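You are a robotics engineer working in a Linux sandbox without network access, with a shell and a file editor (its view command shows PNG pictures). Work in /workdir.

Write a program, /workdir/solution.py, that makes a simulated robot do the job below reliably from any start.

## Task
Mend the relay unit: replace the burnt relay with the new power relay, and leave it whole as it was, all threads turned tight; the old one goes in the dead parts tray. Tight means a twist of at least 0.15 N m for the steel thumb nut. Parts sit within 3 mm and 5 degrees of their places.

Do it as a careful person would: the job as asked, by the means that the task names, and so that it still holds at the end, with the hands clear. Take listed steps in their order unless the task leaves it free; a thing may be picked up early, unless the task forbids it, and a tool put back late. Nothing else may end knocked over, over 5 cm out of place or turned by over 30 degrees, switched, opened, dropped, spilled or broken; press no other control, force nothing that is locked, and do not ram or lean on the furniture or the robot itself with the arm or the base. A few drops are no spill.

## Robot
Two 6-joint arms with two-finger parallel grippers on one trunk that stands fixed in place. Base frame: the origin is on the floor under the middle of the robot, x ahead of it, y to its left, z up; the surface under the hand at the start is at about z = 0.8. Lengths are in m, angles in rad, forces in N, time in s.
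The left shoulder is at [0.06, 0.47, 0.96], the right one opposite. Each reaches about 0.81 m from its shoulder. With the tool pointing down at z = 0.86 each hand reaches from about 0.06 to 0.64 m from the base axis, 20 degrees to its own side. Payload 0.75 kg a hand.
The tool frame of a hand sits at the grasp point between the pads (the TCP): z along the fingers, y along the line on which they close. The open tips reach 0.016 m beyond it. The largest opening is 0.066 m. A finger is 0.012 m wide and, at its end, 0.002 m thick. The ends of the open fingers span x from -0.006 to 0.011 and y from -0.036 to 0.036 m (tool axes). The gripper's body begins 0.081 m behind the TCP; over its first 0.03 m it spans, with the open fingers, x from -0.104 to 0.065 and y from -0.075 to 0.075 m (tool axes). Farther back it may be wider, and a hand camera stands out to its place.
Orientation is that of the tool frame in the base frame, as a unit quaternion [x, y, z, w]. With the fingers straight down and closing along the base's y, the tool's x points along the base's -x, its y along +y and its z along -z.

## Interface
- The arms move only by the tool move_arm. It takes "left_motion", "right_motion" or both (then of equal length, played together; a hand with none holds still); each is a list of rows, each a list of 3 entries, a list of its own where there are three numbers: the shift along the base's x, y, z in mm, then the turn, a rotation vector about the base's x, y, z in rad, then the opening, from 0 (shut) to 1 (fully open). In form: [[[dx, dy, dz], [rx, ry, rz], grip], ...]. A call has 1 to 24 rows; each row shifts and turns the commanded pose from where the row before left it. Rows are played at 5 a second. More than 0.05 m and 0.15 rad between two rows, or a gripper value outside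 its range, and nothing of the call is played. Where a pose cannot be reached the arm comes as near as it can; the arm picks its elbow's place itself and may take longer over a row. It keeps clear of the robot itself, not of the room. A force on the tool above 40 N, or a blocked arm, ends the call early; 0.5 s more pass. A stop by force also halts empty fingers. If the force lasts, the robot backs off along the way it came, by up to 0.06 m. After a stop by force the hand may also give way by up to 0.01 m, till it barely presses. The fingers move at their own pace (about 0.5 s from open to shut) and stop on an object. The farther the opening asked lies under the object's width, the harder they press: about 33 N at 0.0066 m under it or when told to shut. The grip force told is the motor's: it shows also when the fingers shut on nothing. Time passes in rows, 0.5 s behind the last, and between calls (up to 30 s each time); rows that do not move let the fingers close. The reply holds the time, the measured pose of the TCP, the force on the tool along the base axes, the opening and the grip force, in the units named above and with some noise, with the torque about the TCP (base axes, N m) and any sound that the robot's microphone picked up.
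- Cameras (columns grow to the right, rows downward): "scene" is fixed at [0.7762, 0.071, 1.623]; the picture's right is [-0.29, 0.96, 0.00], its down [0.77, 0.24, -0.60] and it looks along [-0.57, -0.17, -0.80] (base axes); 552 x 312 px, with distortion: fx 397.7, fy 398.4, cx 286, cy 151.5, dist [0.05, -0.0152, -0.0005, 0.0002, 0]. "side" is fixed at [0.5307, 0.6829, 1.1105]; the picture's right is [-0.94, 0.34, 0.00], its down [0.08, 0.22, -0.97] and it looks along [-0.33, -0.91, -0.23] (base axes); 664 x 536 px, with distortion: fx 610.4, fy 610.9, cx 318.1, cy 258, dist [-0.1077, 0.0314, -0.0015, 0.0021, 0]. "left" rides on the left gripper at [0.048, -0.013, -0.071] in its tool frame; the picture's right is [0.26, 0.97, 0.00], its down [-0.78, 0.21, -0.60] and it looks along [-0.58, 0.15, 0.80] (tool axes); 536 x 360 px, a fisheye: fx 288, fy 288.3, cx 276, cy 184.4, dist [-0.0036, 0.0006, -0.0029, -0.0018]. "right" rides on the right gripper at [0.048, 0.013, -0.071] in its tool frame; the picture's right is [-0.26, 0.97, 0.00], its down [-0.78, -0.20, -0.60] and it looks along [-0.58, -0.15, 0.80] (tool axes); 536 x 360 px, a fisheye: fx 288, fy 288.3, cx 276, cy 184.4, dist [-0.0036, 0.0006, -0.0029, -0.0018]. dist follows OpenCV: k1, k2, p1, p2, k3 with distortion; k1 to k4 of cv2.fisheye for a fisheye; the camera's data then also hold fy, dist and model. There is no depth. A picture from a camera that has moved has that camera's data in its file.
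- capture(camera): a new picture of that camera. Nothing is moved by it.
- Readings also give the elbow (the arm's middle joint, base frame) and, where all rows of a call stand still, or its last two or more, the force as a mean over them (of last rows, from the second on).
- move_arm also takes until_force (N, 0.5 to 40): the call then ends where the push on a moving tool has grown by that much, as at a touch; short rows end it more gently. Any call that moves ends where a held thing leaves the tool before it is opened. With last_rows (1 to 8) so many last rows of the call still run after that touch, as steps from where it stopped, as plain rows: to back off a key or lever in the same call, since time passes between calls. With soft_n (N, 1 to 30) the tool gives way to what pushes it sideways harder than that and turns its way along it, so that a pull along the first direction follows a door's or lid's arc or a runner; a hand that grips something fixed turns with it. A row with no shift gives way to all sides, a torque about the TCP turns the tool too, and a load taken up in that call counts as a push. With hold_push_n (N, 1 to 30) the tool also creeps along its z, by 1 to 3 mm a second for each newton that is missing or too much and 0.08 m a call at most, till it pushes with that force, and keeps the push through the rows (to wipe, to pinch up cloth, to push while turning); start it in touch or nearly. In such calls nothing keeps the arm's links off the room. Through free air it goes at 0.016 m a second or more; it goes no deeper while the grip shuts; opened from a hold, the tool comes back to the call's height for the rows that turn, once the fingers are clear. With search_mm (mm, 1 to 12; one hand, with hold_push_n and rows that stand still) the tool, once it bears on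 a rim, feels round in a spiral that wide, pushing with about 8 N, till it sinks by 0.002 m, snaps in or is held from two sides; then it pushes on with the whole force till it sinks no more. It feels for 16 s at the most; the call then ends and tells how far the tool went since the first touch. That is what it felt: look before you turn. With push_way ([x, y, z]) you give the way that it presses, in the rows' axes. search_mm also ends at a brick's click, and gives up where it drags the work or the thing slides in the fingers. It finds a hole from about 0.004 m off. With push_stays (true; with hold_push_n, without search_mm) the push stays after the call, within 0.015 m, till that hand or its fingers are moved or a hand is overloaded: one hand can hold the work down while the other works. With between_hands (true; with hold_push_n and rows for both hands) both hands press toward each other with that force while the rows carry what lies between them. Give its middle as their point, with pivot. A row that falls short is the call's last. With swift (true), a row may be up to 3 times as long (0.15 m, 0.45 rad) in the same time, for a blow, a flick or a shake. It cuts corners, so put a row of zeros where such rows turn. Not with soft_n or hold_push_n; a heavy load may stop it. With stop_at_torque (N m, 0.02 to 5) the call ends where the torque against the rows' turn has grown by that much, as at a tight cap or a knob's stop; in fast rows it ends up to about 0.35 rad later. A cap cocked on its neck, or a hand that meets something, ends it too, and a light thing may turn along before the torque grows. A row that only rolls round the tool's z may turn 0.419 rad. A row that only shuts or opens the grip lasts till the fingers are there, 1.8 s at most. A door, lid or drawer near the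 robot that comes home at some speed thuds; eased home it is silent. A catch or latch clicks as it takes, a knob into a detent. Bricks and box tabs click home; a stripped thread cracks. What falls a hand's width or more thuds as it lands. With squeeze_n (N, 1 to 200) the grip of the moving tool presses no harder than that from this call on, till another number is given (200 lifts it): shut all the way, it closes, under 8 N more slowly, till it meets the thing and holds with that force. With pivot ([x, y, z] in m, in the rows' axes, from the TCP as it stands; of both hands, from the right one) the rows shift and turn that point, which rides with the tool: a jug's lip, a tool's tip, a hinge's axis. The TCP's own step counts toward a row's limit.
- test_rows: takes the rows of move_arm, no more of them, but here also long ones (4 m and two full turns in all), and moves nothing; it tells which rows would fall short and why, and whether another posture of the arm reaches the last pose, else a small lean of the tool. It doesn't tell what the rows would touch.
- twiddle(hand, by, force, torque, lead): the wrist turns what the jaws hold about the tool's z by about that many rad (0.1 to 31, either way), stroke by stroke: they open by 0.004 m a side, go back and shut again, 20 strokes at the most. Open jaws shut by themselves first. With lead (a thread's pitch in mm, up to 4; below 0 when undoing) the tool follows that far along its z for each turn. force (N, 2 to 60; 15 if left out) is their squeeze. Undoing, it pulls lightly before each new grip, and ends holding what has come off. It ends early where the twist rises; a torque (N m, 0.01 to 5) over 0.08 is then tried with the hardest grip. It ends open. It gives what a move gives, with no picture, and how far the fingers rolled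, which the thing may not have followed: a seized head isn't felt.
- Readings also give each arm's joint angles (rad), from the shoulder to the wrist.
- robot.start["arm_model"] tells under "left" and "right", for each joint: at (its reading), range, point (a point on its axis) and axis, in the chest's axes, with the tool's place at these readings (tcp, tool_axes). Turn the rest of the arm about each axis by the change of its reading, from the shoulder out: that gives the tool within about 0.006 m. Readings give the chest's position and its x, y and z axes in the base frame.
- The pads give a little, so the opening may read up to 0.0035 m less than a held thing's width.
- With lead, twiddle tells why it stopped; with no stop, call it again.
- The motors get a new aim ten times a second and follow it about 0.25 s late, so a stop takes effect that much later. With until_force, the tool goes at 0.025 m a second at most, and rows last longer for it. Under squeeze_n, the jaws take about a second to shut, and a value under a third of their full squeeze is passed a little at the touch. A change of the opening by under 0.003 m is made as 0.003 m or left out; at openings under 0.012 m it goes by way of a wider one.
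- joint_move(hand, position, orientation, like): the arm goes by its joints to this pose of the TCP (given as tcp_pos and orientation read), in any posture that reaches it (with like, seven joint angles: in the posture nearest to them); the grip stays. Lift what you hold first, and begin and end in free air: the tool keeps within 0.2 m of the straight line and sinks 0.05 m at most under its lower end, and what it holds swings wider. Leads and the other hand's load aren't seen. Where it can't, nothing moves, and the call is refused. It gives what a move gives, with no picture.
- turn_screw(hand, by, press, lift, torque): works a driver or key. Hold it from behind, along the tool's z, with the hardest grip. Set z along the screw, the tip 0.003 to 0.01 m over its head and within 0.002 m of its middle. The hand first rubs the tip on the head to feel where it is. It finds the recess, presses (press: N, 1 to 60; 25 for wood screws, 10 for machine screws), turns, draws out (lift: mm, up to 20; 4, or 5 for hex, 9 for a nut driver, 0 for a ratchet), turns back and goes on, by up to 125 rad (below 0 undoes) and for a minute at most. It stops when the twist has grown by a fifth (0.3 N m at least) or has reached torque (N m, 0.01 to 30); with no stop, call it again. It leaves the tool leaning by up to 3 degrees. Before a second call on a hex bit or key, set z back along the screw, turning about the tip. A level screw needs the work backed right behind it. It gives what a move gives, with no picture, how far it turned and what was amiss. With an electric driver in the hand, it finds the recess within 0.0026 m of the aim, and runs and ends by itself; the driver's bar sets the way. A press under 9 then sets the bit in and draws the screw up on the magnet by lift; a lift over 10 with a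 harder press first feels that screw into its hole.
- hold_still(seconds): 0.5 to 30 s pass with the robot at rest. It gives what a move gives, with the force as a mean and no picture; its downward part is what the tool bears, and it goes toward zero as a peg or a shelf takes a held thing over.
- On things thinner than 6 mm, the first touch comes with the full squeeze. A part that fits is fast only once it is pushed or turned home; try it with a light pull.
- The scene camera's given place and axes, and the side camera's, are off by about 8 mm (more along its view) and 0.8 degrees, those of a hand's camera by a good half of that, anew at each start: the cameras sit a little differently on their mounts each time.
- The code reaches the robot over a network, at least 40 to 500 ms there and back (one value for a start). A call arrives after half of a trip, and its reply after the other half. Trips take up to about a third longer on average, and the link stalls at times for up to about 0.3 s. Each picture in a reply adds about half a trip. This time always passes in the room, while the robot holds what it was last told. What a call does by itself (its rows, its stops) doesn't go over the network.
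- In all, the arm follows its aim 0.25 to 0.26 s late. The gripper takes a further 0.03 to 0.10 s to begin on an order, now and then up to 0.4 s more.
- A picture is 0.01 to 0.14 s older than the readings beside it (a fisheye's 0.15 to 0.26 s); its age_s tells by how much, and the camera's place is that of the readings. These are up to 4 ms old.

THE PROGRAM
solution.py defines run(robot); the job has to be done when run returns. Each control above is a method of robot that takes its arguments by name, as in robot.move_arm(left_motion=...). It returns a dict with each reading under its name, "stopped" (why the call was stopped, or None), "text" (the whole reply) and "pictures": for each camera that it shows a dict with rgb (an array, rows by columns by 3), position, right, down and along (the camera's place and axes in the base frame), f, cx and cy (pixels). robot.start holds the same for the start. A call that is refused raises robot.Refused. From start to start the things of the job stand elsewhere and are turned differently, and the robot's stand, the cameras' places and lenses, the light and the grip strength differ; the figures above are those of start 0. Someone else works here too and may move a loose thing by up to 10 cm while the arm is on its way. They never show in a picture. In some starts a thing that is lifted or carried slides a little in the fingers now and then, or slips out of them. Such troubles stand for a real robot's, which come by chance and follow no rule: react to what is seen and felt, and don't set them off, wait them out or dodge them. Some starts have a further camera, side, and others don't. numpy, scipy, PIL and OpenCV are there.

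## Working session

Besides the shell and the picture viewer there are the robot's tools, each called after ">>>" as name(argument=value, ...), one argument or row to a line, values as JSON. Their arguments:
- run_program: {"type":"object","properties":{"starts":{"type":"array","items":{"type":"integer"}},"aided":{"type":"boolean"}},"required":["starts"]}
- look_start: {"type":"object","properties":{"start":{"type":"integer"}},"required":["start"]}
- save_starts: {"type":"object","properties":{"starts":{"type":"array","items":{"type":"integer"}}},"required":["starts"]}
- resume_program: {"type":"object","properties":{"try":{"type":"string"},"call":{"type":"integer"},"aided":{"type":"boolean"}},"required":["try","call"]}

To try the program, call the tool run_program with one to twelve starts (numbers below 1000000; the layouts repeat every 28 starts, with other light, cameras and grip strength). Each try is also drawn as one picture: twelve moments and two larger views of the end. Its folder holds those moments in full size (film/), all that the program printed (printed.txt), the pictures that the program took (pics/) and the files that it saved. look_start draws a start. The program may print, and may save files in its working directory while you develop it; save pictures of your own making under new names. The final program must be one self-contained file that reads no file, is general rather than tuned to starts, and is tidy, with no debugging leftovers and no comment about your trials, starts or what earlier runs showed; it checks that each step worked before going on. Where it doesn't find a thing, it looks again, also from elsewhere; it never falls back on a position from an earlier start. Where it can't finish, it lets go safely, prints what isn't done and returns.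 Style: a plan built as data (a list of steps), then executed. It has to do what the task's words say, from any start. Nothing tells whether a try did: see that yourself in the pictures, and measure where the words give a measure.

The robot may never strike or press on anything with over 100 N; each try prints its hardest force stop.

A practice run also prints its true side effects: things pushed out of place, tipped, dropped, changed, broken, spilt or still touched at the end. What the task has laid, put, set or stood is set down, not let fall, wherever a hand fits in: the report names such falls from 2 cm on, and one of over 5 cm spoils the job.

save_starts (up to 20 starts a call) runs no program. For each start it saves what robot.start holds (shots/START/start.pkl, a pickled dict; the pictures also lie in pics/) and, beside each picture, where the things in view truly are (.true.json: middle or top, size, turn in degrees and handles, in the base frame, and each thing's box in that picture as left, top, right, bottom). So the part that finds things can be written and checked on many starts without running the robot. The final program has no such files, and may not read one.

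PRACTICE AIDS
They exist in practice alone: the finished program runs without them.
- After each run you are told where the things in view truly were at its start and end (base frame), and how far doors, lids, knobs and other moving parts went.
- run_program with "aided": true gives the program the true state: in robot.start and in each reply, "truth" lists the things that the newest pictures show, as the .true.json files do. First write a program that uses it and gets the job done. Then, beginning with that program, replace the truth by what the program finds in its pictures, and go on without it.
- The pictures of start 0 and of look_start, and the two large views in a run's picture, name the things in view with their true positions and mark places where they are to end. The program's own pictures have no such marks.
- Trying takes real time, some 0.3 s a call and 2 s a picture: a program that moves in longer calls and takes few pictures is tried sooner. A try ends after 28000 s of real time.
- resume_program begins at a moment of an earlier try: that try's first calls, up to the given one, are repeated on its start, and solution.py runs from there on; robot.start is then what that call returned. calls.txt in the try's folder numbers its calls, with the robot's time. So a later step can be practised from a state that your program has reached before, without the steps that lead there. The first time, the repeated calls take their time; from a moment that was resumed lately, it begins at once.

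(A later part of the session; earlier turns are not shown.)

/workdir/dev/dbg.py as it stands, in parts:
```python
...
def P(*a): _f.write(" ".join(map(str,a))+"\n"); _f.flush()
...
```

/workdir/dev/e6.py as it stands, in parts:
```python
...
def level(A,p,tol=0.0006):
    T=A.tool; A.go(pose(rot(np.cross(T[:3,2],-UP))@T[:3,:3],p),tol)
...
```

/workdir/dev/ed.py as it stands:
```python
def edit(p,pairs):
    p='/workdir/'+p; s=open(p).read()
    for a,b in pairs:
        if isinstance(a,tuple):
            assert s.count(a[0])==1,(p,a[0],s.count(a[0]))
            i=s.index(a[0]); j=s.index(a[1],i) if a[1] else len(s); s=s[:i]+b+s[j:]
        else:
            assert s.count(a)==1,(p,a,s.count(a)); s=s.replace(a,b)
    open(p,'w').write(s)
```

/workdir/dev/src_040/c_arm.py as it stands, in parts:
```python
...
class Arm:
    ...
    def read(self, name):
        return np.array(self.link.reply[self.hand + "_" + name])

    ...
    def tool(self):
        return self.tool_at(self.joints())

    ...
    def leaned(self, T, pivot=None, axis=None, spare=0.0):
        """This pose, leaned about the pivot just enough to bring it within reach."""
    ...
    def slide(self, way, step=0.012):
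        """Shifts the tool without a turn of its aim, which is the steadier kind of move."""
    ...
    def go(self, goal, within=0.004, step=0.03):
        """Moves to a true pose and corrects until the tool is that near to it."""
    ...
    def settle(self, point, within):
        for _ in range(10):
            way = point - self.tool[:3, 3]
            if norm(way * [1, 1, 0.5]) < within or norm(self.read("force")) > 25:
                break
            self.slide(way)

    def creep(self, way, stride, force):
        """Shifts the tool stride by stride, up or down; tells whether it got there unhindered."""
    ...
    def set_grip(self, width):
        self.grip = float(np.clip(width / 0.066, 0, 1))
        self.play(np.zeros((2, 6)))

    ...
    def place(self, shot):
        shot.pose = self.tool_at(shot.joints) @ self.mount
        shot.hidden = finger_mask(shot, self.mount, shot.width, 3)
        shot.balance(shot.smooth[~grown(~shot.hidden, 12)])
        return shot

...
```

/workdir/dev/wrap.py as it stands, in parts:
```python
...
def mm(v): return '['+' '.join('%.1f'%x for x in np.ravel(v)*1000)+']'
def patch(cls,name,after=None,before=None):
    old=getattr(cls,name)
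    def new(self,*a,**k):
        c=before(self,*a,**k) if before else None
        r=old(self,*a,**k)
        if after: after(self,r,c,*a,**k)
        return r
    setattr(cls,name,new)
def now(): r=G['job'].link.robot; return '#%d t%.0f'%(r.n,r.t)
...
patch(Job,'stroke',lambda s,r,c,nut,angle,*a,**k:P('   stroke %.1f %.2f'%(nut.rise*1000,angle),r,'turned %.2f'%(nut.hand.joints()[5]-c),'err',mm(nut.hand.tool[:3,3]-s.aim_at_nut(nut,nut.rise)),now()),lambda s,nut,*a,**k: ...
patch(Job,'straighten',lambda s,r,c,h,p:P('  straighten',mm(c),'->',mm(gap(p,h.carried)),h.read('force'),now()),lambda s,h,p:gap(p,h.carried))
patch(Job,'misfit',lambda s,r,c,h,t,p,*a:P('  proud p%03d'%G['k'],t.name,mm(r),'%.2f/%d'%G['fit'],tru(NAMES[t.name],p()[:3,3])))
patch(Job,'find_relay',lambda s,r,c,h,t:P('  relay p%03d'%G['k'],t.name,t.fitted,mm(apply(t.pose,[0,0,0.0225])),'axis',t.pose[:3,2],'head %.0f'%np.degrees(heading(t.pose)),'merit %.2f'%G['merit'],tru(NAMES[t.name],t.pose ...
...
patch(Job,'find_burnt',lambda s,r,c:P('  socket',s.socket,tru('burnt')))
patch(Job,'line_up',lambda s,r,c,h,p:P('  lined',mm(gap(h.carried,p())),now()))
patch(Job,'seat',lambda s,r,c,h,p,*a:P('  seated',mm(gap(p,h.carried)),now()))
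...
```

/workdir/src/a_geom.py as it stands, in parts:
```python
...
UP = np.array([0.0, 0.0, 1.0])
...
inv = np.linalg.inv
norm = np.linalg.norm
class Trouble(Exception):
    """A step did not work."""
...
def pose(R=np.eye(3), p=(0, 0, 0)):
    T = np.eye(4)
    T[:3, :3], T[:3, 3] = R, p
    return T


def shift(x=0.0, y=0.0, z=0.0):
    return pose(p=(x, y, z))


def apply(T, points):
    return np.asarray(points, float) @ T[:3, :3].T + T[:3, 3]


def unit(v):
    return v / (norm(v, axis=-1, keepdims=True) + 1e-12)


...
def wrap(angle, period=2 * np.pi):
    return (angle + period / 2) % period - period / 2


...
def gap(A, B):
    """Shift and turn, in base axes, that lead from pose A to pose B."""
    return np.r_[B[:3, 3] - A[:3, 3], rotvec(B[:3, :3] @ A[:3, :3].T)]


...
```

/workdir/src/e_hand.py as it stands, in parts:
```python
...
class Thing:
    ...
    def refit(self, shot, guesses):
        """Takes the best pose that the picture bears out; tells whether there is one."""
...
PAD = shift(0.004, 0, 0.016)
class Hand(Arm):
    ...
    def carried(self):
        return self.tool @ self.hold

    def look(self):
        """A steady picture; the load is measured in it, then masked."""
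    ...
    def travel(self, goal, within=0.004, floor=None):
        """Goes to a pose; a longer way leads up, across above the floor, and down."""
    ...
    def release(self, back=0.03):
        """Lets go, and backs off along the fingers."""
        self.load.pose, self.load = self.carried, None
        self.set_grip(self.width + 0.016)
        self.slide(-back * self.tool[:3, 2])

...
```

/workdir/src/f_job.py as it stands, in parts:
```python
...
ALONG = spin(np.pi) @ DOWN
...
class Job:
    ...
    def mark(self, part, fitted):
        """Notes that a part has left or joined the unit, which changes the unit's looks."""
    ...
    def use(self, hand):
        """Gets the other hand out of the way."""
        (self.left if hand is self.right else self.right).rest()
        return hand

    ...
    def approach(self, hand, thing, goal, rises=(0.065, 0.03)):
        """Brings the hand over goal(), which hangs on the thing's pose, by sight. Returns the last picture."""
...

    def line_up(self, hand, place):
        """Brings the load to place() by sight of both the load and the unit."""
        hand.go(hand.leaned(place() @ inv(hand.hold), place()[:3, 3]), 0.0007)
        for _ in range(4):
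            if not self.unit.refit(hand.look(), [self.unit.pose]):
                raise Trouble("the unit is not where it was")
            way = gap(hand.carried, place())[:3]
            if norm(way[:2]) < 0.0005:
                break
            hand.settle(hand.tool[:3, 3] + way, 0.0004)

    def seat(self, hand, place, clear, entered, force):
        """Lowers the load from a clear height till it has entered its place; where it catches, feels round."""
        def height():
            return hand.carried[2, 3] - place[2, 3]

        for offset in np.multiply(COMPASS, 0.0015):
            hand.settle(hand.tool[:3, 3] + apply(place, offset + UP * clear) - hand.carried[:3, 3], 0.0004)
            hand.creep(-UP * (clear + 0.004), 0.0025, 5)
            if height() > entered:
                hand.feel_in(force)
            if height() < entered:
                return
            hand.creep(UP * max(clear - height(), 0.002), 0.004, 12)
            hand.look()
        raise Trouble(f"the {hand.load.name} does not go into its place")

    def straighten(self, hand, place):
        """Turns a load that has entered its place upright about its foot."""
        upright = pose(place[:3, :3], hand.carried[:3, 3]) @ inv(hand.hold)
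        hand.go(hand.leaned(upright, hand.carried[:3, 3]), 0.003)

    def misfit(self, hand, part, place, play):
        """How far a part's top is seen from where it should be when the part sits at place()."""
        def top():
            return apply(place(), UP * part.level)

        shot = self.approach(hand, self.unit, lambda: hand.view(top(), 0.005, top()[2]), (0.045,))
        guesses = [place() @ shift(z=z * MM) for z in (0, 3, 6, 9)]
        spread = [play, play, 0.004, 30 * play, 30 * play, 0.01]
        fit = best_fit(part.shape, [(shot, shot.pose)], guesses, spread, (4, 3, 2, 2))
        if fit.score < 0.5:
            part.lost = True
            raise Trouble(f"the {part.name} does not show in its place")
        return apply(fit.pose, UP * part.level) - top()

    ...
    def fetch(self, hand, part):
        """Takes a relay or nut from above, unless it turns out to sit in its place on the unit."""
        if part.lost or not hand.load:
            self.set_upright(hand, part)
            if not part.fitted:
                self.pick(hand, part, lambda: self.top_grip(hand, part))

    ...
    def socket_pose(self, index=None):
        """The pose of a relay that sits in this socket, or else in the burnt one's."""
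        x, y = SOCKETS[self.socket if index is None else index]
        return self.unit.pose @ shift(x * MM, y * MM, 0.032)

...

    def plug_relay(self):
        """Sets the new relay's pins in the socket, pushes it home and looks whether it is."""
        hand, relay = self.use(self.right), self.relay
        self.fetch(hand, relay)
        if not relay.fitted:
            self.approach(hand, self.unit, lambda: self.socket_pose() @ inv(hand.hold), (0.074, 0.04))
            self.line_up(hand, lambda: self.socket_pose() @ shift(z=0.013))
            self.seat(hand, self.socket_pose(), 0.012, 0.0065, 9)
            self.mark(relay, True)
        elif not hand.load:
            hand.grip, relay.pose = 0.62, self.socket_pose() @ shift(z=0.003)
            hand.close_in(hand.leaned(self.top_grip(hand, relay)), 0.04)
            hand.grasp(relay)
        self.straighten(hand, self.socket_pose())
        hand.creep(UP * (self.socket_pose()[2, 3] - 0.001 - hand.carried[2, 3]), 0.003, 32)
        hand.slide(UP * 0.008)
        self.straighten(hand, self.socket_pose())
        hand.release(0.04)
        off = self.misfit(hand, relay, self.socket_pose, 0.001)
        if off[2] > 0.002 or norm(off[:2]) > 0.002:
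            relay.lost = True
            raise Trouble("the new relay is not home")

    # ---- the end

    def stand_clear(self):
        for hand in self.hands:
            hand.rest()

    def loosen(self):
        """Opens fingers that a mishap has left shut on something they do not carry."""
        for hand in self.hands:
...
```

```bash
cd /workdir; grep -v "see p\|look p" runs/042_start25/log.txt | cut -c1-200
```

```text
STEP 10 plug in the new relay #532 t762
   creep r [0.3 0.5 -25.8] True went [0.3 -0.1 -27.0] F [ 1.7 -1.3  3.8] #545 t778
  grasp right new relay w 0.0228 f 33.0 hold [-0.8 1.0 45.5] moved [-0.5 -0.0 -0.3] #546 t780
   creep r [0.0 0.0 20.0] True went [0.3 0.1 19.6] F [ 0.2 -0.4 -5.3] #549 t783
  lined [0.1 -0.3 -1.0 11.2 -9.5 4.8] #585 t819
   creep r [-0.0 -0.0 -16.0] False went [0.8 -0.8 -4.8] F [9.6 8.4 6.8] #593 t827
   !! #594 t844 ['the right tool went since the first touch: [-0.0024, -0.0011, -0.0014]']
   feel_in went [-2.4 -1.8 -1.2] #594 t844
  seated [0.6 -1.0 5.9 22.7 -42.3 -50.7] #594 t844
  straighten [0.6 -1.0 5.9 22.7 -42.3 -50.7] -> [-0.0 -0.8 5.1 -2.7 3.7 -0.1] [ -2.4 -10.7   9.5] #596 t846
   !! #600 t850 ['heard: snap']
   creep r [-0.0 -0.0 -6.1] False went [0.5 0.0 -5.4] F [ 4.7 -7.2 31.3] #613 t862
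  straighten [0.8 -0.1 -0.3 4.0 -0.5 -2.3] -> [0.5 -0.3 -0.2 -1.1 2.6 -1.5] [ -4.4 -15.6  16.3] #615 t864
  release right new relay [428.7 -57.1 831.5] z [0.7 3.3 1000.0] #617 t867
  proud p068 new relay [-1.3 -1.1 2.1] 0.81/168 T[433 -74 856 y-61.0 t6]
PRINT #622 t874 Could not plug in the new relay: the new relay is not home. w 0.0228
   match [72, 69, 70] 0.78
   match [72, 69, 75] 0.97
  relay p075 new relay True [426.6 -57.5 855.7] axis [-0.02 -0.01  1.  ] head -59 merit 0.97 T[433 -74 856 y-61.0 t6] #645 t909
   creep r [-0.0 0.2 -40.6] True went [-0.2 -0.1 -42.2] F [3.4 2.2 2.7] #655 t924
  grasp right new relay w 0.0228 f 33.3 hold [-0.2 -0.4 45.1] moved [-0.1 0.2 -0.3] #656 t926
  straighten [-0.0 -0.0 3.0 0.0 -0.0 -0.0] -> [0.1 -0.1 3.0 -1.1 -1.7 -0.0] [4.  3.4 5.3] #657 t927
   creep r [-0.0 -0.0 -4.0] False went [0.7 0.3 -1.9] F [-0.1 -1.5 32.4] #670 t939
  straighten [1.6 1.3 1.1 16.2 -19.2 -3.3] -> [1.1 0.8 1.0 -3.5 2.2 -3.8] [-13.3 -14.4  19. ] #672 t941
  release right new relay [429.3 -56.2 832.8] z [-0.1 1.1 1000.0] #674 t944
  proud p076 new relay [0.3 0.2 -0.2] 1.00/209 T[435 -72 855 y-61.0 t0]
STEP 11 put the cover on #679 t950
   creep r [0.0 12.6 -21.4] True went [0.1 12.9 -21.3] F [  9.9 -10.5  -1.5] #701 t977
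  grasp right cover w 0.0125 f 32.5 hold [47.2 -1.1 95.3] moved [0.1 0.2 0.0] #702 t978
   creep r [0.0 0.0 20.0] True went [0.2 -0.2 19.6] F [-2.2  1.1 -6.4] #705 t981
   creep r [-0.8 -0.5 -23.1] True went [-0.7 -0.5 -22.8] F [15.4 11.  -0.2] #719 t999
   creep r [0.3 0.2 -20.4] True went [0.4 0.7 -20.1] F [10.6  8.3 -0.5] #725 t1005
   creep r [-1.1 -1.1 -19.2] True went [-1.2 -1.4 -19.7] F [11.8  9.  -1.4] #730 t1010
   creep r [-0.0 -0.0 -22.0] False went [0.3 -0.4 -16.4] F [6.9 3.8 8.9] #754 t1032
  seated [1.8 1.2 1.0 16.7 -6.4 -2.9] #754 t1032
  release right cover [454.4 -41.6 801.2] z [-8.8 -12.6 999.9] #756 t1035
STEP 12 put the right nut on #756 t1035
   creep r [0.8 -0.4 -24.4] True went [0.7 -0.2 -24.7] F [ 2.5 -1.1  3. ] #771 t1053
  grasp right thumb nut w 0.0223 f 33.1 hold [0.0 0.1 19.5] moved [0.0 -0.2 -0.2] #772 t1054
   creep r [0.0 0.0 20.0] True went [-0.4 -0.0 19.9] F [-0.5  0.4 -5. ] #776 t1058
  lined [0.1 -0.0 -0.5 6.3 -19.8 -3.1] #824 t1104
   creep r [-0.0 -0.0 -14.0] False went [0.2 -0.9 -12.7] F [14.1 10.7  5.7] #841 t1121
  seated [0.6 -1.1 -3.2 -5.2 18.4 -3.3] #841 t1121
  release right thumb nut [499.4 -97.4 888.8] z [18.4 5.1 999.8] #843 t1124
STEP 13 tighten the right nut #843 t1124
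   axis changed by [-16.5 20.6 -1.3] sag [17.0 16.0 -0.2] tool z [-31.2 49.9 -998.3]
   creep r [-0.1 0.2 -17.1] True went [0.1 0.1 -16.7] F [13.9 13.1  1.4] #862 t1142
   stroke 5.1 5.50 False turned 5.49 err [0.1 -0.8 0.9] #866 t1150
   stroke 4.3 5.50 False turned 5.49 err [0.2 -0.0 1.5] #874 t1163
   stroke 3.4 5.50 False turned 5.48 err [0.7 -0.1 1.8] #878 t1173
   stroke 2.5 5.50 False turned 5.49 err [0.8 0.6 1.5] #882 t1183
   stroke 1.6 5.50 False turned 5.48 err [-0.2 -0.9 -0.6] #886 t1193
   stroke 0.8 5.50 False turned 5.48 err [0.7 0.2 0.4] #890 t1203
   stroke 0.0 5.50 False turned 5.48 err [0.2 0.1 -0.3] #897 t1215
   !! #901 t1222 ['stopped in row 3 (right hand): the torque grew by the amount asked; the commanded pose is now the measured one']
   stroke 0.0 5.50 True turned 0.26 err [4.3 -2.5 -4.4] #903 t1224
   !! #909 t1230 ['stopped in row 3 (right hand): the torque grew by the amount asked; the commanded pose is now the measured one']
   stroke 0.0 0.50 True turned 0.04 err [-0.0 0.3 -4.2] #911 t1232
   stroke 0.0 0.50 False turned 0.51 err [1.2 0.9 -0.3] #918 t1242
   !! #925 t1249 ['stopped in row 3 (right hand): the torque grew by the amount asked; the commanded pose is now the measured one']
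   stroke 0.0 0.50 True turned 0.03 err [-0.6 -1.4 0.3] #927 t1251
   stroke 0.0 0.45 False turned 0.44 err [-0.5 -2.5 -0.3] #931 t1257
   stroke 0.0 0.45 False turned 0.45 err [0.3 0.5 0.2] #938 t1266
  proud p096 thumb nut [0.5 -0.2 -1.0] 0.82/73 T[504 -115 892 y-48.0 t0]
STEP 14 put the left nut on #943 t1271
   creep l [1.6 -2.1 -25.0] True went [1.5 -1.8 -25.8] F [-5.2  5.4  2.2] #960 t1293
  grasp left thumb nut w 0.0223 f 32.5 hold [2.5 0.5 19.0] moved [1.0 -1.8 -0.0] #961 t1294
   creep l [0.0 0.0 20.0] True went [0.2 0.5 20.4] F [ 0.  -0.2 -4.7] #964 t1298
  lined [0.1 -0.0 -1.4 -0.2 -2.5 3.6] #975 t1308
   creep l [-0.0 -0.0 -14.0] False went [0.5 -0.7 -6.2] F [ 10.4 -11.7   6.5] #993 t1326
   !! #994 t1329 ['the left tool went since the first touch: [0.0003, -0.0006, -0.0056]', 'stopped in row 3 (left hand): it sank and bears again, or is held from two sides; the commanded pose is now t
   feel_in went [0.4 -0.9 -5.4] #994 t1329
  seated [1.1 -1.5 -1.8 -26.0 -27.7 -3.7] #994 t1329
  release left thumb nut [428.1 22.6 888.9] z [-27.7 26.0 999.3] #996 t1331
STEP 15 tighten the left nut #996 t1331
   !! #1006 t1340 ['left hand out of reach, approached as far as the arm can: row 7 (row 7: the arm is stretched; short by 0.002 m and 0.07 rad)']
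   axis changed by [0.7 25.4 -1.9] sag [8.1 -19.6 1.4] tool z [43.3 -25.0 -998.7]
   creep l [0.9 0.0 -15.7] True went [0.4 0.6 -16.5] F [ 6.5 -8.3 -0.6] #1010 t1345
   stroke 5.1 5.50 False turned 5.48 err [-0.6 0.2 -1.3] #1019 t1358
   stroke 4.3 5.50 False turned 5.49 err [0.1 -0.5 0.3] #1025 t1370
   stroke 3.4 5.50 False turned 5.49 err [-0.3 -0.1 2.2] #1035 t1386
   stroke 2.5 5.50 False turned 5.50 err [0.1 0.8 -3.6] #1042 t1400
   stroke 1.6 5.50 False turned 5.47 err [-0.6 -0.2 1.8] #1050 t1414
   stroke 0.8 5.50 False turned 5.49 err [0.8 -0.9 -1.0] #1058 t1427
   !! #1065 t1440 ['stopped in row 14 (left hand): the torque grew by the amount asked; the commanded pose is now the measured one']
   stroke 0.0 5.50 True turned 5.45 err [0.6 -1.2 -2.8] #1067 t1442
   !! #1076 t1452 ['stopped in row 3 (left hand): the torque grew by the amount asked; the commanded pose is now the measured one']
   stroke 0.0 0.50 True turned 0.03 err [-1.0 -0.8 -2.3] #1078 t1454
   !! #1085 t1462 ['stopped in row 10 (left hand): the torque grew by the amount asked; the commanded pose is now the measured one']
   stroke 0.0 0.50 True turned 0.42 err [1.8 0.8 -1.9] #1087 t1464
   stroke 0.0 0.45 False turned 0.45 err [-0.6 -0.1 0.2] #1094 t1473
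   stroke 0.0 0.45 False turned 0.45 err [-0.4 0.5 -0.4] #1102 t1483
  proud p104 thumb nut [0.5 -0.4 -0.5] 0.88/78 T[436 8 892 y-44.0 t0]
STEP 16 take the hands away #1107 t1488
PRINT #1108 t1493 Done #1108 t1493 w 0.0223
```

```bash
cd /workdir; for f in runs/03[1-9]*/log.txt runs/04*/log.txt; do if grep -q "plug in the new" $f; then echo == $f; awk '/STEP .* plug in the new/{p=1} /STEP .* put the cover on/{p=0} p' $f | awk '/lined/{q=1; print prev1; print prev2} {if(q)print} /look p/{prev1=$0} /see p/{prev2=$0}' | grep -v "^$" | head -14| cut -c1-170; fi; done
```

```text
== runs/031_start15/log.txt
   look p051 new relay dhold [0.0 -0.0 -0.1 -0.1 -0.9 0.1] hold [0.7 -0.7 46.6] fit 0.94/149 T[289 -111 868 y-98.0 t2]
   see p051 relay unit OK 0.90/237 d [0.0 0.2 -0.0 0.2 -0.1 -0.4] at [319.6 -110.9 800.0] -97.9 T[317 -116 849 y-98.0 t0]
  lined [0.2 -0.1 -0.1 13.5 -14.3 -2.6] #450 t662
   !! #464 t677 ['heard: snap']
   creep r [-0.0 -0.0 -16.0] False went [0.7 -0.5 -11.4] F [-0.7 -6.2 29.7] #467 t680
  seated [2.0 0.4 0.4 9.5 -7.9 -6.1] #467 t680
  release right new relay [293.6 -106.5 832.3] z [1.6 8.5 1000.0] #470 t684
   see p052 relay unit OK 0.83/369 d [-0.1 0.2 0.3 0.8 0.5 0.6] at [319.5 -110.8 800.2] -97.9 T[317 -116 849 y-98.0 t0]
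  proud new relay 0.8 0.97/244 T[290 -111 855 y-98.0 t2]
== runs/033_start0/log.txt
   look p066 new relay dhold [0.0 -0.3 -0.1 5.0 -0.8 -1.4] hold [-0.1 -0.0 47.7] fit 0.96/153 T[350 -69 868 y-114.0 t1]
   see p066 relay unit OK 0.91/236 d [0.0 0.4 -0.1 0.5 0.4 -0.3] at [378.6 -82.8 800.0] -114.2 T[374 -81 849 y-114.0 t0]
  lined [-0.1 0.4 0.1 10.1 -2.0 -5.8] #567 t948
   creep r [-0.0 -0.0 -16.0] False went [0.3 1.4 -8.4] F [-3.1 -3.9 26.7] #582 t966
   creep r [0.0 0.0 8.2] False went [-1.5 -1.5 5.4] F [ 0.4  0.3 -2.6] #589 t975
   look p067 new relay dhold [2.1 0.3 -0.3 -8.6 52.8 6.7] hold [2.0 0.3 47.4] fit 0.93/150 T[348 -70 864 y-114.0 t5]
   creep r [-0.0 -0.0 -16.0] False went [0.1 0.8 -8.3] F [-6.6 -6.8 27.3] #610 t1000
   creep r [0.0 0.0 8.2] False went [0.5 0.4 0.4] F [ -6.1  -7.8 -12.5] #616 t1007
   look p068 new relay dhold [1.4 -0.3 -0.3 5.4 32.9 4.0] hold [3.4 0.0 47.1] fit 0.92/151 T[350 -68 859 y-114.0 t6]
   creep r [-0.0 -0.0 -16.0] False went [0.5 2.2 -5.4] F [-2.3  0.3 26.2] #643 t1039
   creep r [0.0 0.0 6.2] False went [-2.0 -4.6 4.3] F [-2.6 -5.7 -2.9] #649 t1046
   look p069 new relay dhold [2.9 0.1 -0.8 -2.5 70.5 1.7] hold [6.3 0.2 46.3] fit 0.93/152 T[349 -70 866 y-114.0 t10]
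   creep r [-0.0 -0.0 -16.0] False went [1.2 1.9 -2.6] F [ 0.2  0.8 26.5] #675 t1078
   creep r [0.0 0.0 2.8] False went [-0.6 -0.6 0.2] F [-3.4 -3.8  4. ] #679 t1082
== runs/033_start10/log.txt
   look p077 new relay dhold [-0.1 -0.1 0.2 2.4 1.3 -0.6] hold [-0.8 1.1 47.4] fit 0.93/154 T[409 -41 867 y-68.0 t1]
   see p077 relay unit OK 0.87/206 d [0.0 0.5 -0.3 2.1 0.6 -0.6] at [438.1 -28.9 799.8] -68.4 T[432 -31 849 y-69.0 t0]
  lined [-0.1 0.2 0.4 6.6 -3.5 -11.6] #587 t948
   creep r [-0.0 -0.0 -16.0] False went [0.6 0.3 -3.6] F [ 0.3 -3.4 27.5] #602 t965
   creep r [0.0 0.0 3.0] False went [-1.8 -0.3 -1.3] F [-5.5 -5.9  2.1] #606 t970
   look p078 new relay dhold [0.0 0.3 -0.4 -8.5 -2.2 -4.9] hold [-0.7 1.4 47.0] fit 0.87/142 T[407 -41 863 y-68.0 t0]
   creep r [-0.0 -0.0 -16.0] False went [-0.9 1.1 -2.7] F [-7.4 -5.  26.6] #632 t998
   creep r [0.0 0.0 5.4] False went [-0.0 0.8 -2.4] F [-9.8 -6.8 -3.8] #637 t1004
   look p079 new relay dhold [-0.1 0.0 -0.3 -3.2 -2.4 11.9] hold [-0.9 1.4 46.7] fit 0.85/142 T[407 -41 859 y-68.0 t1]
   !! #664 t1034 ['heard: snap']
   creep r [-0.0 -0.0 -16.0] False went [-0.9 1.0 -10.3] F [-6.1 -4.8 22.6] #664 t1034
  seated [-1.3 1.9 -0.1 13.8 7.2 4.5] #664 t1034
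  release right new relay [410.6 -37.5 831.7] z [14.5 -1.5 999.9] #667 t1039
   see p080 relay unit OK 0.75/373 d [-0.4 -0.5 0.3 -1.9 -4.3 -0.1] at [437.6 -29.4 800.2] -68.4 T[433 -31 849 y-69.0 t0]
== runs/033_start17/log.txt
   look p066 new relay dhold [-0.1 0.0 0.1 -0.2 0.9 -0.6] hold [-0.4 -0.5 48.3] fit 0.89/141 T[401 -51 868 y-57.0 t0]
   see p066 relay unit OK 0.85/198 d [-0.1 0.4 -0.1 2.3 0.4 -1.1] at [430.6 -35.9 800.2] -57.2 T[424 -36 849 y-57.0 t0]
  lined [0.1 0.4 -0.7 8.2 -3.6 -6.1] #517 t791
   creep r [-0.0 -0.0 -16.0] False went [0.7 0.3 -2.8] F [ 3.1  0.7 23.6] #533 t807
   creep r [0.0 0.0 3.3] False went [-1.7 -0.4 -1.9] F [-5.8 -6.7 -0.2] #537 t811
   look p067 new relay dhold [0.0 1.1 -0.4 -29.7 0.3 3.1] hold [-0.4 0.6 47.8] fit 0.87/141 T[400 -51 862 y-57.0 t1]
   creep r [-0.0 -0.0 -16.0] False went [0.3 0.7 -0.2] F [-0.1  1.7 27.3] #561 t835
   creep r [0.0 0.0 3.0] False went [-0.3 -0.1 -0.0] F [-7.2 -6.9  4. ] #565 t840
   look p068 new relay dhold [0.1 0.1 -0.2 -5.3 4.5 6.6] hold [-0.3 0.7 47.6] fit 0.88/144 T[402 -52 864 y-57.0 t1]
   creep r [-0.0 -0.0 -16.0] False went [0.6 0.5 -0.4] F [ 0.4 -0.8 26.6] #587 t862
   creep r [0.0 0.0 3.1] False went [-0.1 -0.5 0.4] F [-8.3 -7.8  2.1] #591 t866
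   look p069 new relay dhold [-0.6 0.0 -0.2 -0.3 -15.8 -2.7] hold [-0.8 0.8 47.4] fit 0.87/142 T[401 -49 864 y-57.0 t2]
   creep r [-0.0 -0.0 -16.0] False went [0.3 0.6 -2.2] F [ 0.9  2.  26.7] #616 t890
   creep r [0.0 0.0 3.1] False went [-1.0 -1.1 -0.6] F [-6.7 -6.1 -0.1] #620 t895
== runs/033_start4/log.txt
   look p068 new relay dhold [0.0 -0.0 -0.0 1.5 0.4 0.7] hold [-0.4 0.1 47.1] fit 0.95/151 T[457 -150 868 y-70.0 t1]
   see p068 relay unit OK 0.89/236 d [-0.0 0.2 -0.1 0.5 -0.4 -0.1] at [492.0 -151.2 800.4] -70.8 T[485 -141 849 y-70.0 t0]
  lined [0.2 0.0 0.2 8.9 -13.3 5.8] #546 t792
   !! #560 t806 ['heard: snap']
   creep r [-0.0 -0.0 -16.0] False went [1.0 -0.6 -12.3] F [-5.5 -7.8 28. ] #563 t809
  seated [2.6 0.1 -0.8 12.1 -23.0 -8.2] #563 t809
  release right new relay [467.5 -160.5 831.6] z [-12.8 -2.1 999.9] #566 t813
   see p069 relay unit OK 0.82/403 d [1.0 -0.2 -0.1 -2.3 1.5 -0.5] at [493.0 -151.4 800.3] -70.9 T[485 -141 849 y-70.0 t0]
  proud new relay 0.1 1.00/208 T[459 -151 855 y-70.0 t0]
== runs/040_start11/log.txt
   look p058 new relay dhold [0.0 0.0 -0.0 -0.8 -0.1 -1.1] hold [-0.4 -0.1 46.8] fit 0.89/147 T[365 -4 867 y-88.0 t1]
   see p058 relay unit OK 0.89/211 d [0.1 0.0 0.0 0.3 1.4 0.4] at [390.0 -2.9 800.1] -88.0 T[393 -3 849 y-88.0 t0]
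  lined [0.3 0.3 0.2 14.4 -15.7 0.8] #530 t809
   creep r [-0.0 -0.0 -16.0] False went [0.3 0.5 -4.8] F [ 7.4 11.5  5.5] #543 t824
   !! #544 t841 ['the right tool went since the first touch: [-0.0019, -0.0031, -0.005]']
   feel_in went [-1.9 -3.3 -5.4] #544 t841
  seated [0.5 0.3 3.8 42.0 -11.6 1.1] #544 t841
   !! #546 t843 ['heard: snap']
   creep r [-0.0 -0.0 -4.8] True went [0.3 0.7 -4.1] F [ 0.3 -0.2 26.6] #554 t852
  release right new relay [363.0 -2.3 831.7] z [-16.1 -46.9 998.8] #557 t856
   see p059 relay unit OK 0.86/399 d [0.2 -0.1 0.1 -3.0 0.0 -0.5] at [390.1 -2.9 800.2] -88.1 T[394 -3 849 y-88.0 t0]
  proud new relay -0.5 0.86/215 T[366 -4 855 y-88.0 t0]
== runs/040_start25/log.txt
   look p066 new relay dhold [0.0 0.0 -0.0 -0.5 -0.2 0.7] hold [-0.9 -0.1 46.2] fit 0.95/148 T[435 -71 868 y-61.0 t1]
   see p066 relay unit OK 0.88/210 d [0.0 0.1 0.2 0.5 -0.3 -0.3] at [452.3 -42.5 800.0] -59.4 T[460 -59 849 y-61.0 t0]
  lined [0.0 -0.4 -0.4 8.3 -10.1 -8.3] #581 t816
   creep r [-0.0 -0.0 -16.0] False went [0.4 -0.8 -5.5] F [7.8 6.9 7.3] #588 t823
   !! #589 t840 ['the right tool went since the first touch: [-0.0016, -0.0015, -0.0031]']
   feel_in went [-1.6 -1.9 -2.8] #589 t840
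  seated [0.6 -1.2 4.1 27.0 -27.8 0.3] #589 t840
   !! #594 t844 ['heard: snap']
   creep r [-0.0 -0.0 -5.1] False went [0.5 -0.3 -4.2] F [ 2.4  0.  25.8] #605 t855
  release right new relay [429.5 -57.3 831.8] z [-36.4 -31.5 998.8] #608 t858
   see p067 relay unit OK 0.79/390 d [0.0 0.0 0.1 2.8 -1.2 0.4] at [452.4 -42.5 800.1] -59.4 T[460 -59 849 y-61.0 t0]
  proud new relay 1.7 0.82/172 T[434 -73 855 y-61.0 t4]
== runs/040_start3/log.txt
   look p053 new relay dhold [0.0 -0.0 -0.0 0.0 -0.2 -0.1] hold [0.5 -1.6 46.4] fit 0.86/133 T[311 -47 868 y-108.0 t1]
   see p053 relay unit OK 0.89/209 d [-0.0 -0.2 -0.0 -0.0 0.5 -0.2] at [341.3 -60.6 799.9] -108.8 T[338 -57 849 y-108.0 t0]
  lined [-0.3 -0.3 -0.7 9.3 -10.3 -10.5] #490 t675
   creep r [-0.0 -0.0 -16.0] False went [1.0 -0.8 -5.3] F [3.6 3.  8.4] #501 t686
  seated [1.2 -0.6 6.3 -2.8 5.3 6.8] #501 t686
   !! #507 t692 ['heard: snap']
   creep r [-0.0 -0.0 -7.3] False went [0.4 -0.0 -6.5] F [-1.5 -7.4 28.6] #519 t704
  release right new relay [317.2 -51.0 832.1] z [-2.0 -12.2 999.9] #522 t708
   see p054 relay unit OK 0.76/363 d [0.2 0.0 -0.1 0.8 0.2 1.6] at [341.5 -60.6 799.9] -108.7 T[338 -57 849 y-108.0 t0]
  proud new relay 0.8 0.90/226 T[312 -48 855 y-108.0 t2]
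== runs/040_start7/log.txt
   look p096 new relay dhold [-0.1 -0.1 0.3 0.8 2.6 2.9] hold [-0.3 0.6 47.6] fit 0.93/150 T[327 -83 868 y-48.0 t0]
   see p096 relay unit OK 0.88/219 d [-0.1 0.1 -0.3 -0.6 1.3 1.2] at [349.0 -65.7 800.0] -47.9 T[347 -64 849 y-48.0 t0]
  lined [0.4 0.1 -0.4 3.2 -5.4 3.7] #744 t1227
   creep r [-0.0 -0.0 -16.0] False went [0.7 0.9 -2.9] F [3.1 4.2 5.7] #748 t1232
   !! #749 t1249 ['the right tool went since the first touch: [-0.0029, -0.0034, -0.0049]']
   feel_in went [-2.6 -3.5 -5.3] #749 t1249
  seated [-1.0 -0.7 3.9 40.2 -15.3 -8.0] #749 t1249
   !! #753 t1254 ['heard: snap']
   creep r [-0.0 -0.0 -4.9] True went [0.5 0.7 -4.3] F [ 0.3 -0.6 29.8] #755 t1256
  release right new relay [327.9 -83.8 831.8] z [-18.2 -37.1 999.1] #758 t1262
   see p097 relay unit OK 0.80/405 d [-0.3 -0.3 0.7 3.7 -3.3 -0.6] at [348.7 -65.9 800.6] -47.9 T[347 -64 849 y-48.0 t0]
  proud new relay 1.8 0.80/165 T[325 -84 855 y-48.0 t5]
== runs/042_start25/log.txt
   look p067 new relay dhold [0.0 -0.0 -0.1 0.6 -0.8 -0.4] hold [-0.8 0.5 46.7] fit 0.91/146 T[435 -71 868 y-61.0 t1]
   see p067 relay unit OK 0.88/211 d [0.0 -0.2 -0.1 0.3 -0.3 0.3] at [452.4 -42.6 799.8] -59.4 T[460 -59 849 y-61.0 t0]
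  lined [0.1 -0.3 -1.0 11.2 -9.5 4.8] #585 t819
   creep r [-0.0 -0.0 -16.0] False went [0.8 -0.8 -4.8] F [9.6 8.4 6.8] #593 t827
   !! #594 t844 ['the right tool went since the first touch: [-0.0024, -0.0011, -0.0014]']
   feel_in went [-2.4 -1.8 -1.2] #594 t844
  seated [0.6 -1.0 5.9 22.7 -42.3 -50.7] #594 t844
  straighten [0.6 -1.0 5.9 22.7 -42.3 -50.7] -> [-0.0 -0.8 5.1 -2.7 3.7 -0.1] [ -2.4 -10.7   9.5] #596 t846
   !! #600 t850 ['heard: snap']
   creep r [-0.0 -0.0 -6.1] False went [0.5 0.0 -5.4] F [ 4.7 -7.2 31.3] #613 t862
  straighten [0.8 -0.1 -0.3 4.0 -0.5 -2.3] -> [0.5 -0.3 -0.2 -1.1 2.6 -1.5] [ -4.4 -15.6  16.3] #615 t864
  release right new relay [428.7 -57.1 831.5] z [0.7 3.3 1000.0] #617 t867
   see p068 relay unit OK 0.79/392 d [-0.0 -0.0 0.1 4.5 -0.4 1.7] at [452.3 -42.6 799.9] -59.3 T[460 -59 849 y-61.0 t0]
  proud p068 new relay [-1.3 -1.1 2.1] 0.81/168 T[433 -74 856 y-61.0 t6]
```

```bash
cd /workdir; cat > /tmp/e1.py <<'EOF'
exec(open('dev/ed.py').read())
edit('src/f_job.py',[
(("    def line_up(self","    def seat("),'''    def steer(self, hand, place, level=0.0):
        """Shifts the load sideways, by sight of both it and the unit, till it is in line with place() at this level."""
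        for _ in range(4):
            if not self.unit.refit(hand.look(), [self.unit.pose]):
                raise Trouble("the unit is not where it was")
            way = (apply(place(), UP * level) - apply(hand.carried, UP * level)) * [1, 1, 0]
            if norm(way) < 0.0005:
                break
            hand.settle(hand.tool[:3, 3] + way, 0.0004)

    def line_up(self, hand, place):
        hand.go(hand.leaned(place() @ inv(hand.hold), place()[:3, 3]), 0.0007)
        self.steer(hand, place)

'''),
(("    def straighten(self","    def misfit("),""),
(("    def plug_relay(self","    # ---- the end"),'''    def press_relay(self):
        """Presses on the relay's top with shut fingertips, which sets it square."""
        hand = self.right
        top = hand.leaned(self.socket_pose() @ pose(ALONG, UP * self.relay.level) @ inv(PAD))
        hand.travel(shift(z=0.025) @ top, 0.001)
        hand.set_grip(0)
        hand.creep(-UP * 0.015, 0.007, 5)
        hand.creep(-UP * 0.014, 0.003, 27)
        hand.slide(UP * 0.045)
        hand.set_grip(0.04)

    def plug_relay(self):
        """Sets the new relay's pins in the socket, pushes it home and looks whether it is."""
        hand, relay = self.use(self.right), self.relay
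        self.fetch(hand, relay)
        if not relay.fitted:
            self.approach(hand, self.unit, lambda: self.socket_pose() @ inv(hand.hold), (0.074, 0.04))
            self.line_up(hand, lambda: self.socket_pose() @ shift(z=0.013))
            self.seat(hand, self.socket_pose(), 0.012, 0.0065, 9)
            self.mark(relay, True)
        if hand.load:
            self.steer(hand, self.socket_pose, 0.035)
            hand.creep(UP * (self.socket_pose()[2, 3] - 0.001 - hand.carried[2, 3]), 0.003, 30)
            hand.slide(UP * 0.014)
            hand.release(0.04)
        self.press_relay()
        off = self.misfit(hand, relay, self.socket_pose, 0.001)
        if off[2] > 0.0018 or norm(off[:2]) > 0.0015:
            relay.lost = True
            raise Trouble("the new relay is not home")

'''),
])
edit('dev/wrap.py',[
("""patch(Job,'straighten',lambda s,r,c,h,p:P('  straighten',mm(c),'->',mm(gap(p,h.carried)),h.read('force'),now()),lambda s,h,p:gap(p,h.carried))
""",""),
("""patch(Job,'line_up',lambda s,r,c,h,p:P('  lined',mm(gap(h.carried,p())),now()))""","""patch(Job,'steer',lambda s,r,c,h,p,*a:P('  lined',mm(gap(h.carried,p())),now()))"""),
])
EOF
python3 /tmp/e1.py; ./mk.sh dev/wrap.py; python3 dev/lint.py | grep -v "unused local" | head -20
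```

```text
unused globals set()
unknown attrs ['Refused', 'as_matrix', 'as_rotvec', 'capture', 'fun', 'normal', 'start', 'undistortPoints', 'uniform', 'x']
unused attrs []
long lines [652, 1344] total 2025
```

>>> run_program(
  starts=[5,8,12,13,20,22,27,17,10,7,1,2],
  aided=true,
)

```text
start 5: the program ran to its end; ended at 1611 s after 1088 calls; force stops 1, the hardest at 40 N; side effects: none; picture: runs/043_start5/film.png
truly, at the start (base frame, m): relay unit middle [0.288, -0.027, 0.849], turned -91.0 degrees; unit cover middle [0.288, -0.027, 0.864], turned -91.0 degrees; power relay middle [0.415, -0.142, 0.818], turned 48.0 degrees; steel thumb nut middle [0.301, 0.043, 0.892], turned -91.0 degrees; steel thumb nut middle [0.299, -0.097, 0.892], turned -91.0 degrees; dead parts tray top [0.375, 0.235, 0.804], turned -46.0 degrees; dead parts tray middle [0.375, 0.235, 0.812], turned -46.0 degrees; relay holder middle [0.4, -0.194, 0.814], turned -96.0 degrees; edge connector adapter middle [0.55, 0.102, 0.804], turned -95.0 degrees; jumper board middle [0.567, 0.167, 0.811], turned -73.0 degrees; 20-pin memory chip marked 006 middle [0.554, 0.051, 0.805], turned -102.0 degrees; 20-pin memory chip marked 005 middle [0.564, 0.05, 0.805], turned -112.0 degrees; clear relay middle [0.598, 0.092, 0.812], turned -83.0 degrees; 16-pin memory chip middle [0.578, 0.046, 0.805], turned -98.0 degrees; printer port bracket middle [0.627, 0.178, 0.813], turned -82.0 degrees; slot cover middle [0.597, 0.022, 0.805], turned -59.0 degrees
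truly, at the end (base frame, m): relay unit middle [0.276, -0.064, 0.849], turned -95.0 degrees; unit cover middle [0.276, -0.064, 0.864], turned -95.0 degrees; power relay middle [0.252, -0.013, 0.855], turned -95.0 degrees; power relay middle [0.248, -0.061, 0.855], turned -95.0 degrees; steel thumb nut middle [0.433, 0.407, 0.807], turned 3.0 degrees; steel thumb nut middle [0.282, -0.134, 0.892], turned -87.0 degrees; burnt relay middle [0.365, 0.244, 0.816], turned -127.0 degrees; dead parts tray top [0.375, 0.235, 0.804], turned -46.0 degrees; chip tester power switch middle [0.567, 0.494, 0.845], slid to 0.0 (shut 0.0, open 0.012); chip tester test key middle [0.568, 0.562, 0.84], slid to -0.0 (shut 0.0, open 0.002); test socket lid middle [0.613, 0.556, 0.853], turned to -0.0 degrees (shut 0.0, open 105.0); spare memory chip middle [0.524, 0.682, 0.806], turned -90.0 degrees; chip tester middle [0.595, 0.52, 0.828], turned -90.0 degrees; solder reel middle [0.545, -0.685, 0.812], turned -82.0 degrees; spare memory chip middle [0.55, 0.682, 0.806], turned -98.0 degrees; aa battery middle [0.56, -0.427, 0.807], turned 0.0 degrees
truly, parts that move: chip tester test key slides from 0 (shut) to 2 (open) mm: -0 at the start, -0 to -0 on the way, -0 at the end; chip tester power switch slides from 0 (shut) to 12 (open) mm: 0 at the start, 0 to 0 on the way, 0 at the end; test socket lid turns from 0 (shut) to 105 (open) degrees: -0 at the start, -0 to -0 on the way, -0 at the end; cell contact slider slides from 0 (shut) to 7 (open) mm: 0 at the start, 0 to 0 on the way, 0 at the end; cell tester load key slides from 0 (shut) to 2 (open) mm: -0 at the start, -0 to -0 on the way, -0 at the end; sprung cell contact slides from 0 (shut) to 4 (open) mm: -0 at the start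, -0 to -0 on the way, -0 at the end
Could not stand the new relay up: the right fingers missed the new relay.
Could not take off the cover: the cover slipped out of the right hand.
Could not plug in the new relay: the new relay is not home.
Could not tighten the right nut: the thumb nut does not show in its place.
Could not tighten the right nut: the thumb nut does not show in its place.
Could not tighten the right nut: the thumb nut does not show in its place.
Could not tighten the right nut: the thumb nut slipped out of the right hand.
Could not tighten the right nut: the thumb nut slipped out of the right hand.
Not done: tighten the right nut

start 8: the program ran to its end; ended at 1505 s after 1155 calls; force stops 0; side effects: none; picture: runs/043_start8/film.png
truly, at the start (base frame, m): relay unit middle [0.412, -0.09, 0.849], turned -106.0 degrees; unit cover middle [0.412, -0.09, 0.864], turned -106.0 degrees; power relay middle [0.386, -0.263, 0.822], turned 139.0 degrees; steel thumb nut middle [0.442, -0.026, 0.892], turned -106.0 degrees; steel thumb nut middle [0.404, -0.161, 0.892], turned -106.0 degrees; dead parts tray top [0.353, 0.137, 0.804], turned -86.0 degrees; dead parts tray middle [0.353, 0.137, 0.812], turned -86.0 degrees; jumper board middle [0.567, 0.067, 0.811], turned -73.0 degrees; edge connector adapter middle [0.55, 0.001, 0.804], turned -95.0 degrees; relay holder middle [0.415, -0.279, 0.814], turned -117.0 degrees; 20-pin memory chip marked 006 middle [0.554, -0.05, 0.805], turned -102.0 degrees; clear relay middle [0.598, -0.008, 0.812], turned -83.0 degrees; printer port bracket middle [0.627, 0.078, 0.813], turned -82.0 degrees; slot cover middle [0.597, -0.078, 0.805], turned -59.0 degrees; nylon plug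 middle [0.618, -0.055, 0.808], turned -66.0 degrees; ribbon cable middle [0.669, 0.064, 0.818], its own corners [[0.633, 0.099, 0.807], [0.64, 0.066, 0.806], [0.742, 0.012, 0.804], [0.754, 0.044, 0.805]], 73% lying open
truly, at the end (base frame, m): relay unit middle [0.409, -0.09, 0.849], turned -104.0 degrees; unit cover middle [0.409, -0.09, 0.864], turned -104.0 degrees; power relay middle [0.394, -0.036, 0.855], turned -104.0 degrees; power relay middle [0.383, -0.083, 0.855], turned -104.0 degrees; steel thumb nut middle [0.438, -0.025, 0.892], turned -101.0 degrees; steel thumb nut middle [0.404, -0.161, 0.892], turned -87.0 degrees; burnt relay middle [0.35, 0.142, 0.816], turned -140.0 degrees; dead parts tray top [0.353, 0.137, 0.804], turned -86.0 degrees; cell contact slider middle [0.55, -0.409, 0.839], slid to 0.0 (shut 0.0, open 0.007); chip tester test key middle [0.568, 0.462, 0.84], slid to -0.0 (shut 0.0, open 0.002); aa battery middle [0.56, -0.555, 0.807], turned 0.0 degrees; cell tester load key middle [0.568, -0.459, 0.828], slid to -0.0 (shut 0.0, open 0.002); aa battery middle [0.56, -0.527, 0.807], turned 0.0 degrees; aa battery middle [0.56, -0.583, 0.807], turned 0.0 degrees; chip tray middle [0.55, 0.61, 0.805], turned -90.0 degrees; spare memory chip middle [0.576, 0.582, 0.806], turned -82.0 degrees
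truly, parts that move: cell contact slider slides from 0 (shut) to 7 (open) mm: 0 at the start, 0 to 0 on the way, 0 at the end; cell tester load key slides from 0 (shut) to 2 (open) mm: -0 at the start, -0 to -0 on the way, -0 at the end; chip tester power switch slides from 0 (shut) to 12 (open) mm: 0 at the start, 0 to 0 on the way, 0 at the end; sprung cell contact slides from 0 (shut) to 4 (open) mm: -0 at the start, -0 to -0 on the way, -0 at the end; test socket lid turns from 0 (shut) to 105 (open) degrees: -0 at the start, -0 to -0 on the way, -0 at the end; chip tester test key slides from 0 (shut) to 2 (open) mm: -0 at the start, -0 to -0 on the way, -0 at the end
Done #1155 t1505

start 12: the program ran to its end; ended at 1378 s after 1041 calls; force stops 0; side effects: none; picture: runs/043_start12/film.png
truly, at the start (base frame, m): relay unit middle [0.369, -0.062, 0.849], turned -105.0 degrees; unit cover middle [0.369, -0.062, 0.864], turned -105.0 degrees; power relay middle [0.44, -0.277, 0.817], turned 72.0 degrees; steel thumb nut middle [0.399, 0.002, 0.892], turned -105.0 degrees; steel thumb nut middle [0.363, -0.133, 0.892], turned -105.0 degrees; dead parts tray top [0.482, 0.159, 0.804], turned -99.0 degrees; dead parts tray middle [0.482, 0.159, 0.812], turned -99.0 degrees; jumper board middle [0.617, 0.017, 0.811], turned -73.0 degrees; edge connector adapter middle [0.6, -0.049, 0.804], turned -95.0 degrees; relay holder middle [0.495, -0.295, 0.814], turned -98.0 degrees; chip tester power switch middle [0.617, 0.344, 0.845], slid to 0.0 (shut 0.0, open 0.012); 20-pin memory chip marked 006 middle [0.604, -0.1, 0.805], turned -102.0 degrees; printer port bracket middle [0.677, 0.028, 0.813], turned -82.0 degrees; clear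 relay middle [0.648, -0.058, 0.812], turned -83.0 degrees; 20-pin memory chip marked 005 middle [0.614, -0.101, 0.805], turned -112.0 degrees; 16-pin memory chip middle [0.628, -0.104, 0.805], turned -98.0 degrees
truly, at the end (base frame, m): relay unit middle [0.366, -0.063, 0.849], turned -103.0 degrees; unit cover middle [0.365, -0.063, 0.864], turned -103.0 degrees; power relay middle [0.339, -0.057, 0.855], turned -103.0 degrees; steel thumb nut middle [0.393, 0.002, 0.892], turned -97.0 degrees; steel thumb nut middle [0.362, -0.134, 0.892], turned -90.0 degrees; burnt relay middle [0.478, 0.16, 0.816], turned -127.0 degrees; dead parts tray top [0.482, 0.159, 0.804], turned -99.0 degrees; cell contact slider middle [0.6, -0.459, 0.839], slid to 0.0 (shut 0.0, open 0.007); cell tester load key middle [0.618, -0.509, 0.828], slid to -0.0 (shut 0.0, open 0.002); chip tray middle [0.6, 0.56, 0.805], turned -90.0 degrees; aa battery middle [0.61, -0.577, 0.807], turned 0.0 degrees; aa battery middle [0.61, -0.605, 0.807], turned 0.0 degrees; aa battery middle [0.61, -0.633, 0.807], turned 0.0 degrees; cell tester middle [0.63, -0.485, 0.821], turned -90.0 degrees; relay holder middle [0.495, -0.295, 0.814], turned -98.0 degrees; test socket lid middle [0.663, 0.406, 0.853], turned to -0.0 degrees (shut 0.0, open 105.0)
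truly, parts that move: chip tester power switch slides from 0 (shut) to 12 (open) mm: 0 at the start, 0 to 0 on the way, 0 at the end; cell contact slider slides from 0 (shut) to 7 (open) mm: 0 at the start, 0 to 0 on the way, 0 at the end; cell tester load key slides from 0 (shut) to 2 (open) mm: -0 at the start, -0 to -0 on the way, -0 at the end; test socket lid turns from 0 (shut) to 105 (open) degrees: -0 at the start, -0 to -0 on the way, -0 at the end; chip tester test key slides from 0 (shut) to 2 (open) mm: -0 at the start, -0 to -0 on the way, -0 at the end
Done #1041 t1378

start 13: the program ran to its end; ended at 1976 s after 1174 calls; force stops 1, the hardest at 40 N; side effects: none; picture: runs/043_start13/film.png
truly, at the start (base frame, m): relay unit middle [0.368, -0.097, 0.849], turned -79.0 degrees; unit cover middle [0.368, -0.097, 0.864], turned -79.0 degrees; power relay middle [0.423, -0.264, 0.822], turned -18.0 degrees; steel thumb nut middle [0.366, -0.026, 0.892], turned -79.0 degrees; steel thumb nut middle [0.393, -0.163, 0.892], turned -79.0 degrees; dead parts tray top [0.434, 0.14, 0.804], turned -79.0 degrees; dead parts tray middle [0.434, 0.14, 0.812], turned -79.0 degrees; jumper board middle [0.567, 0.017, 0.811], turned -73.0 degrees; edge connector adapter middle [0.55, -0.049, 0.804], turned -95.0 degrees; relay holder middle [0.391, -0.29, 0.814], turned -122.0 degrees; 20-pin memory chip marked 006 middle [0.554, -0.1, 0.805], turned -102.0 degrees; 20-pin memory chip marked 005 middle [0.564, -0.101, 0.805], turned -112.0 degrees; clear relay middle [0.598, -0.058, 0.812], turned -83.0 degrees; 16-pin memory chip middle [0.578, -0.104, 0.805], turned -98.0 degrees; printer port bracket middle [0.627, 0.028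, 0.813], turned -82.0 degrees; slot cover middle [0.597, -0.128, 0.805], turned -59.0 degrees
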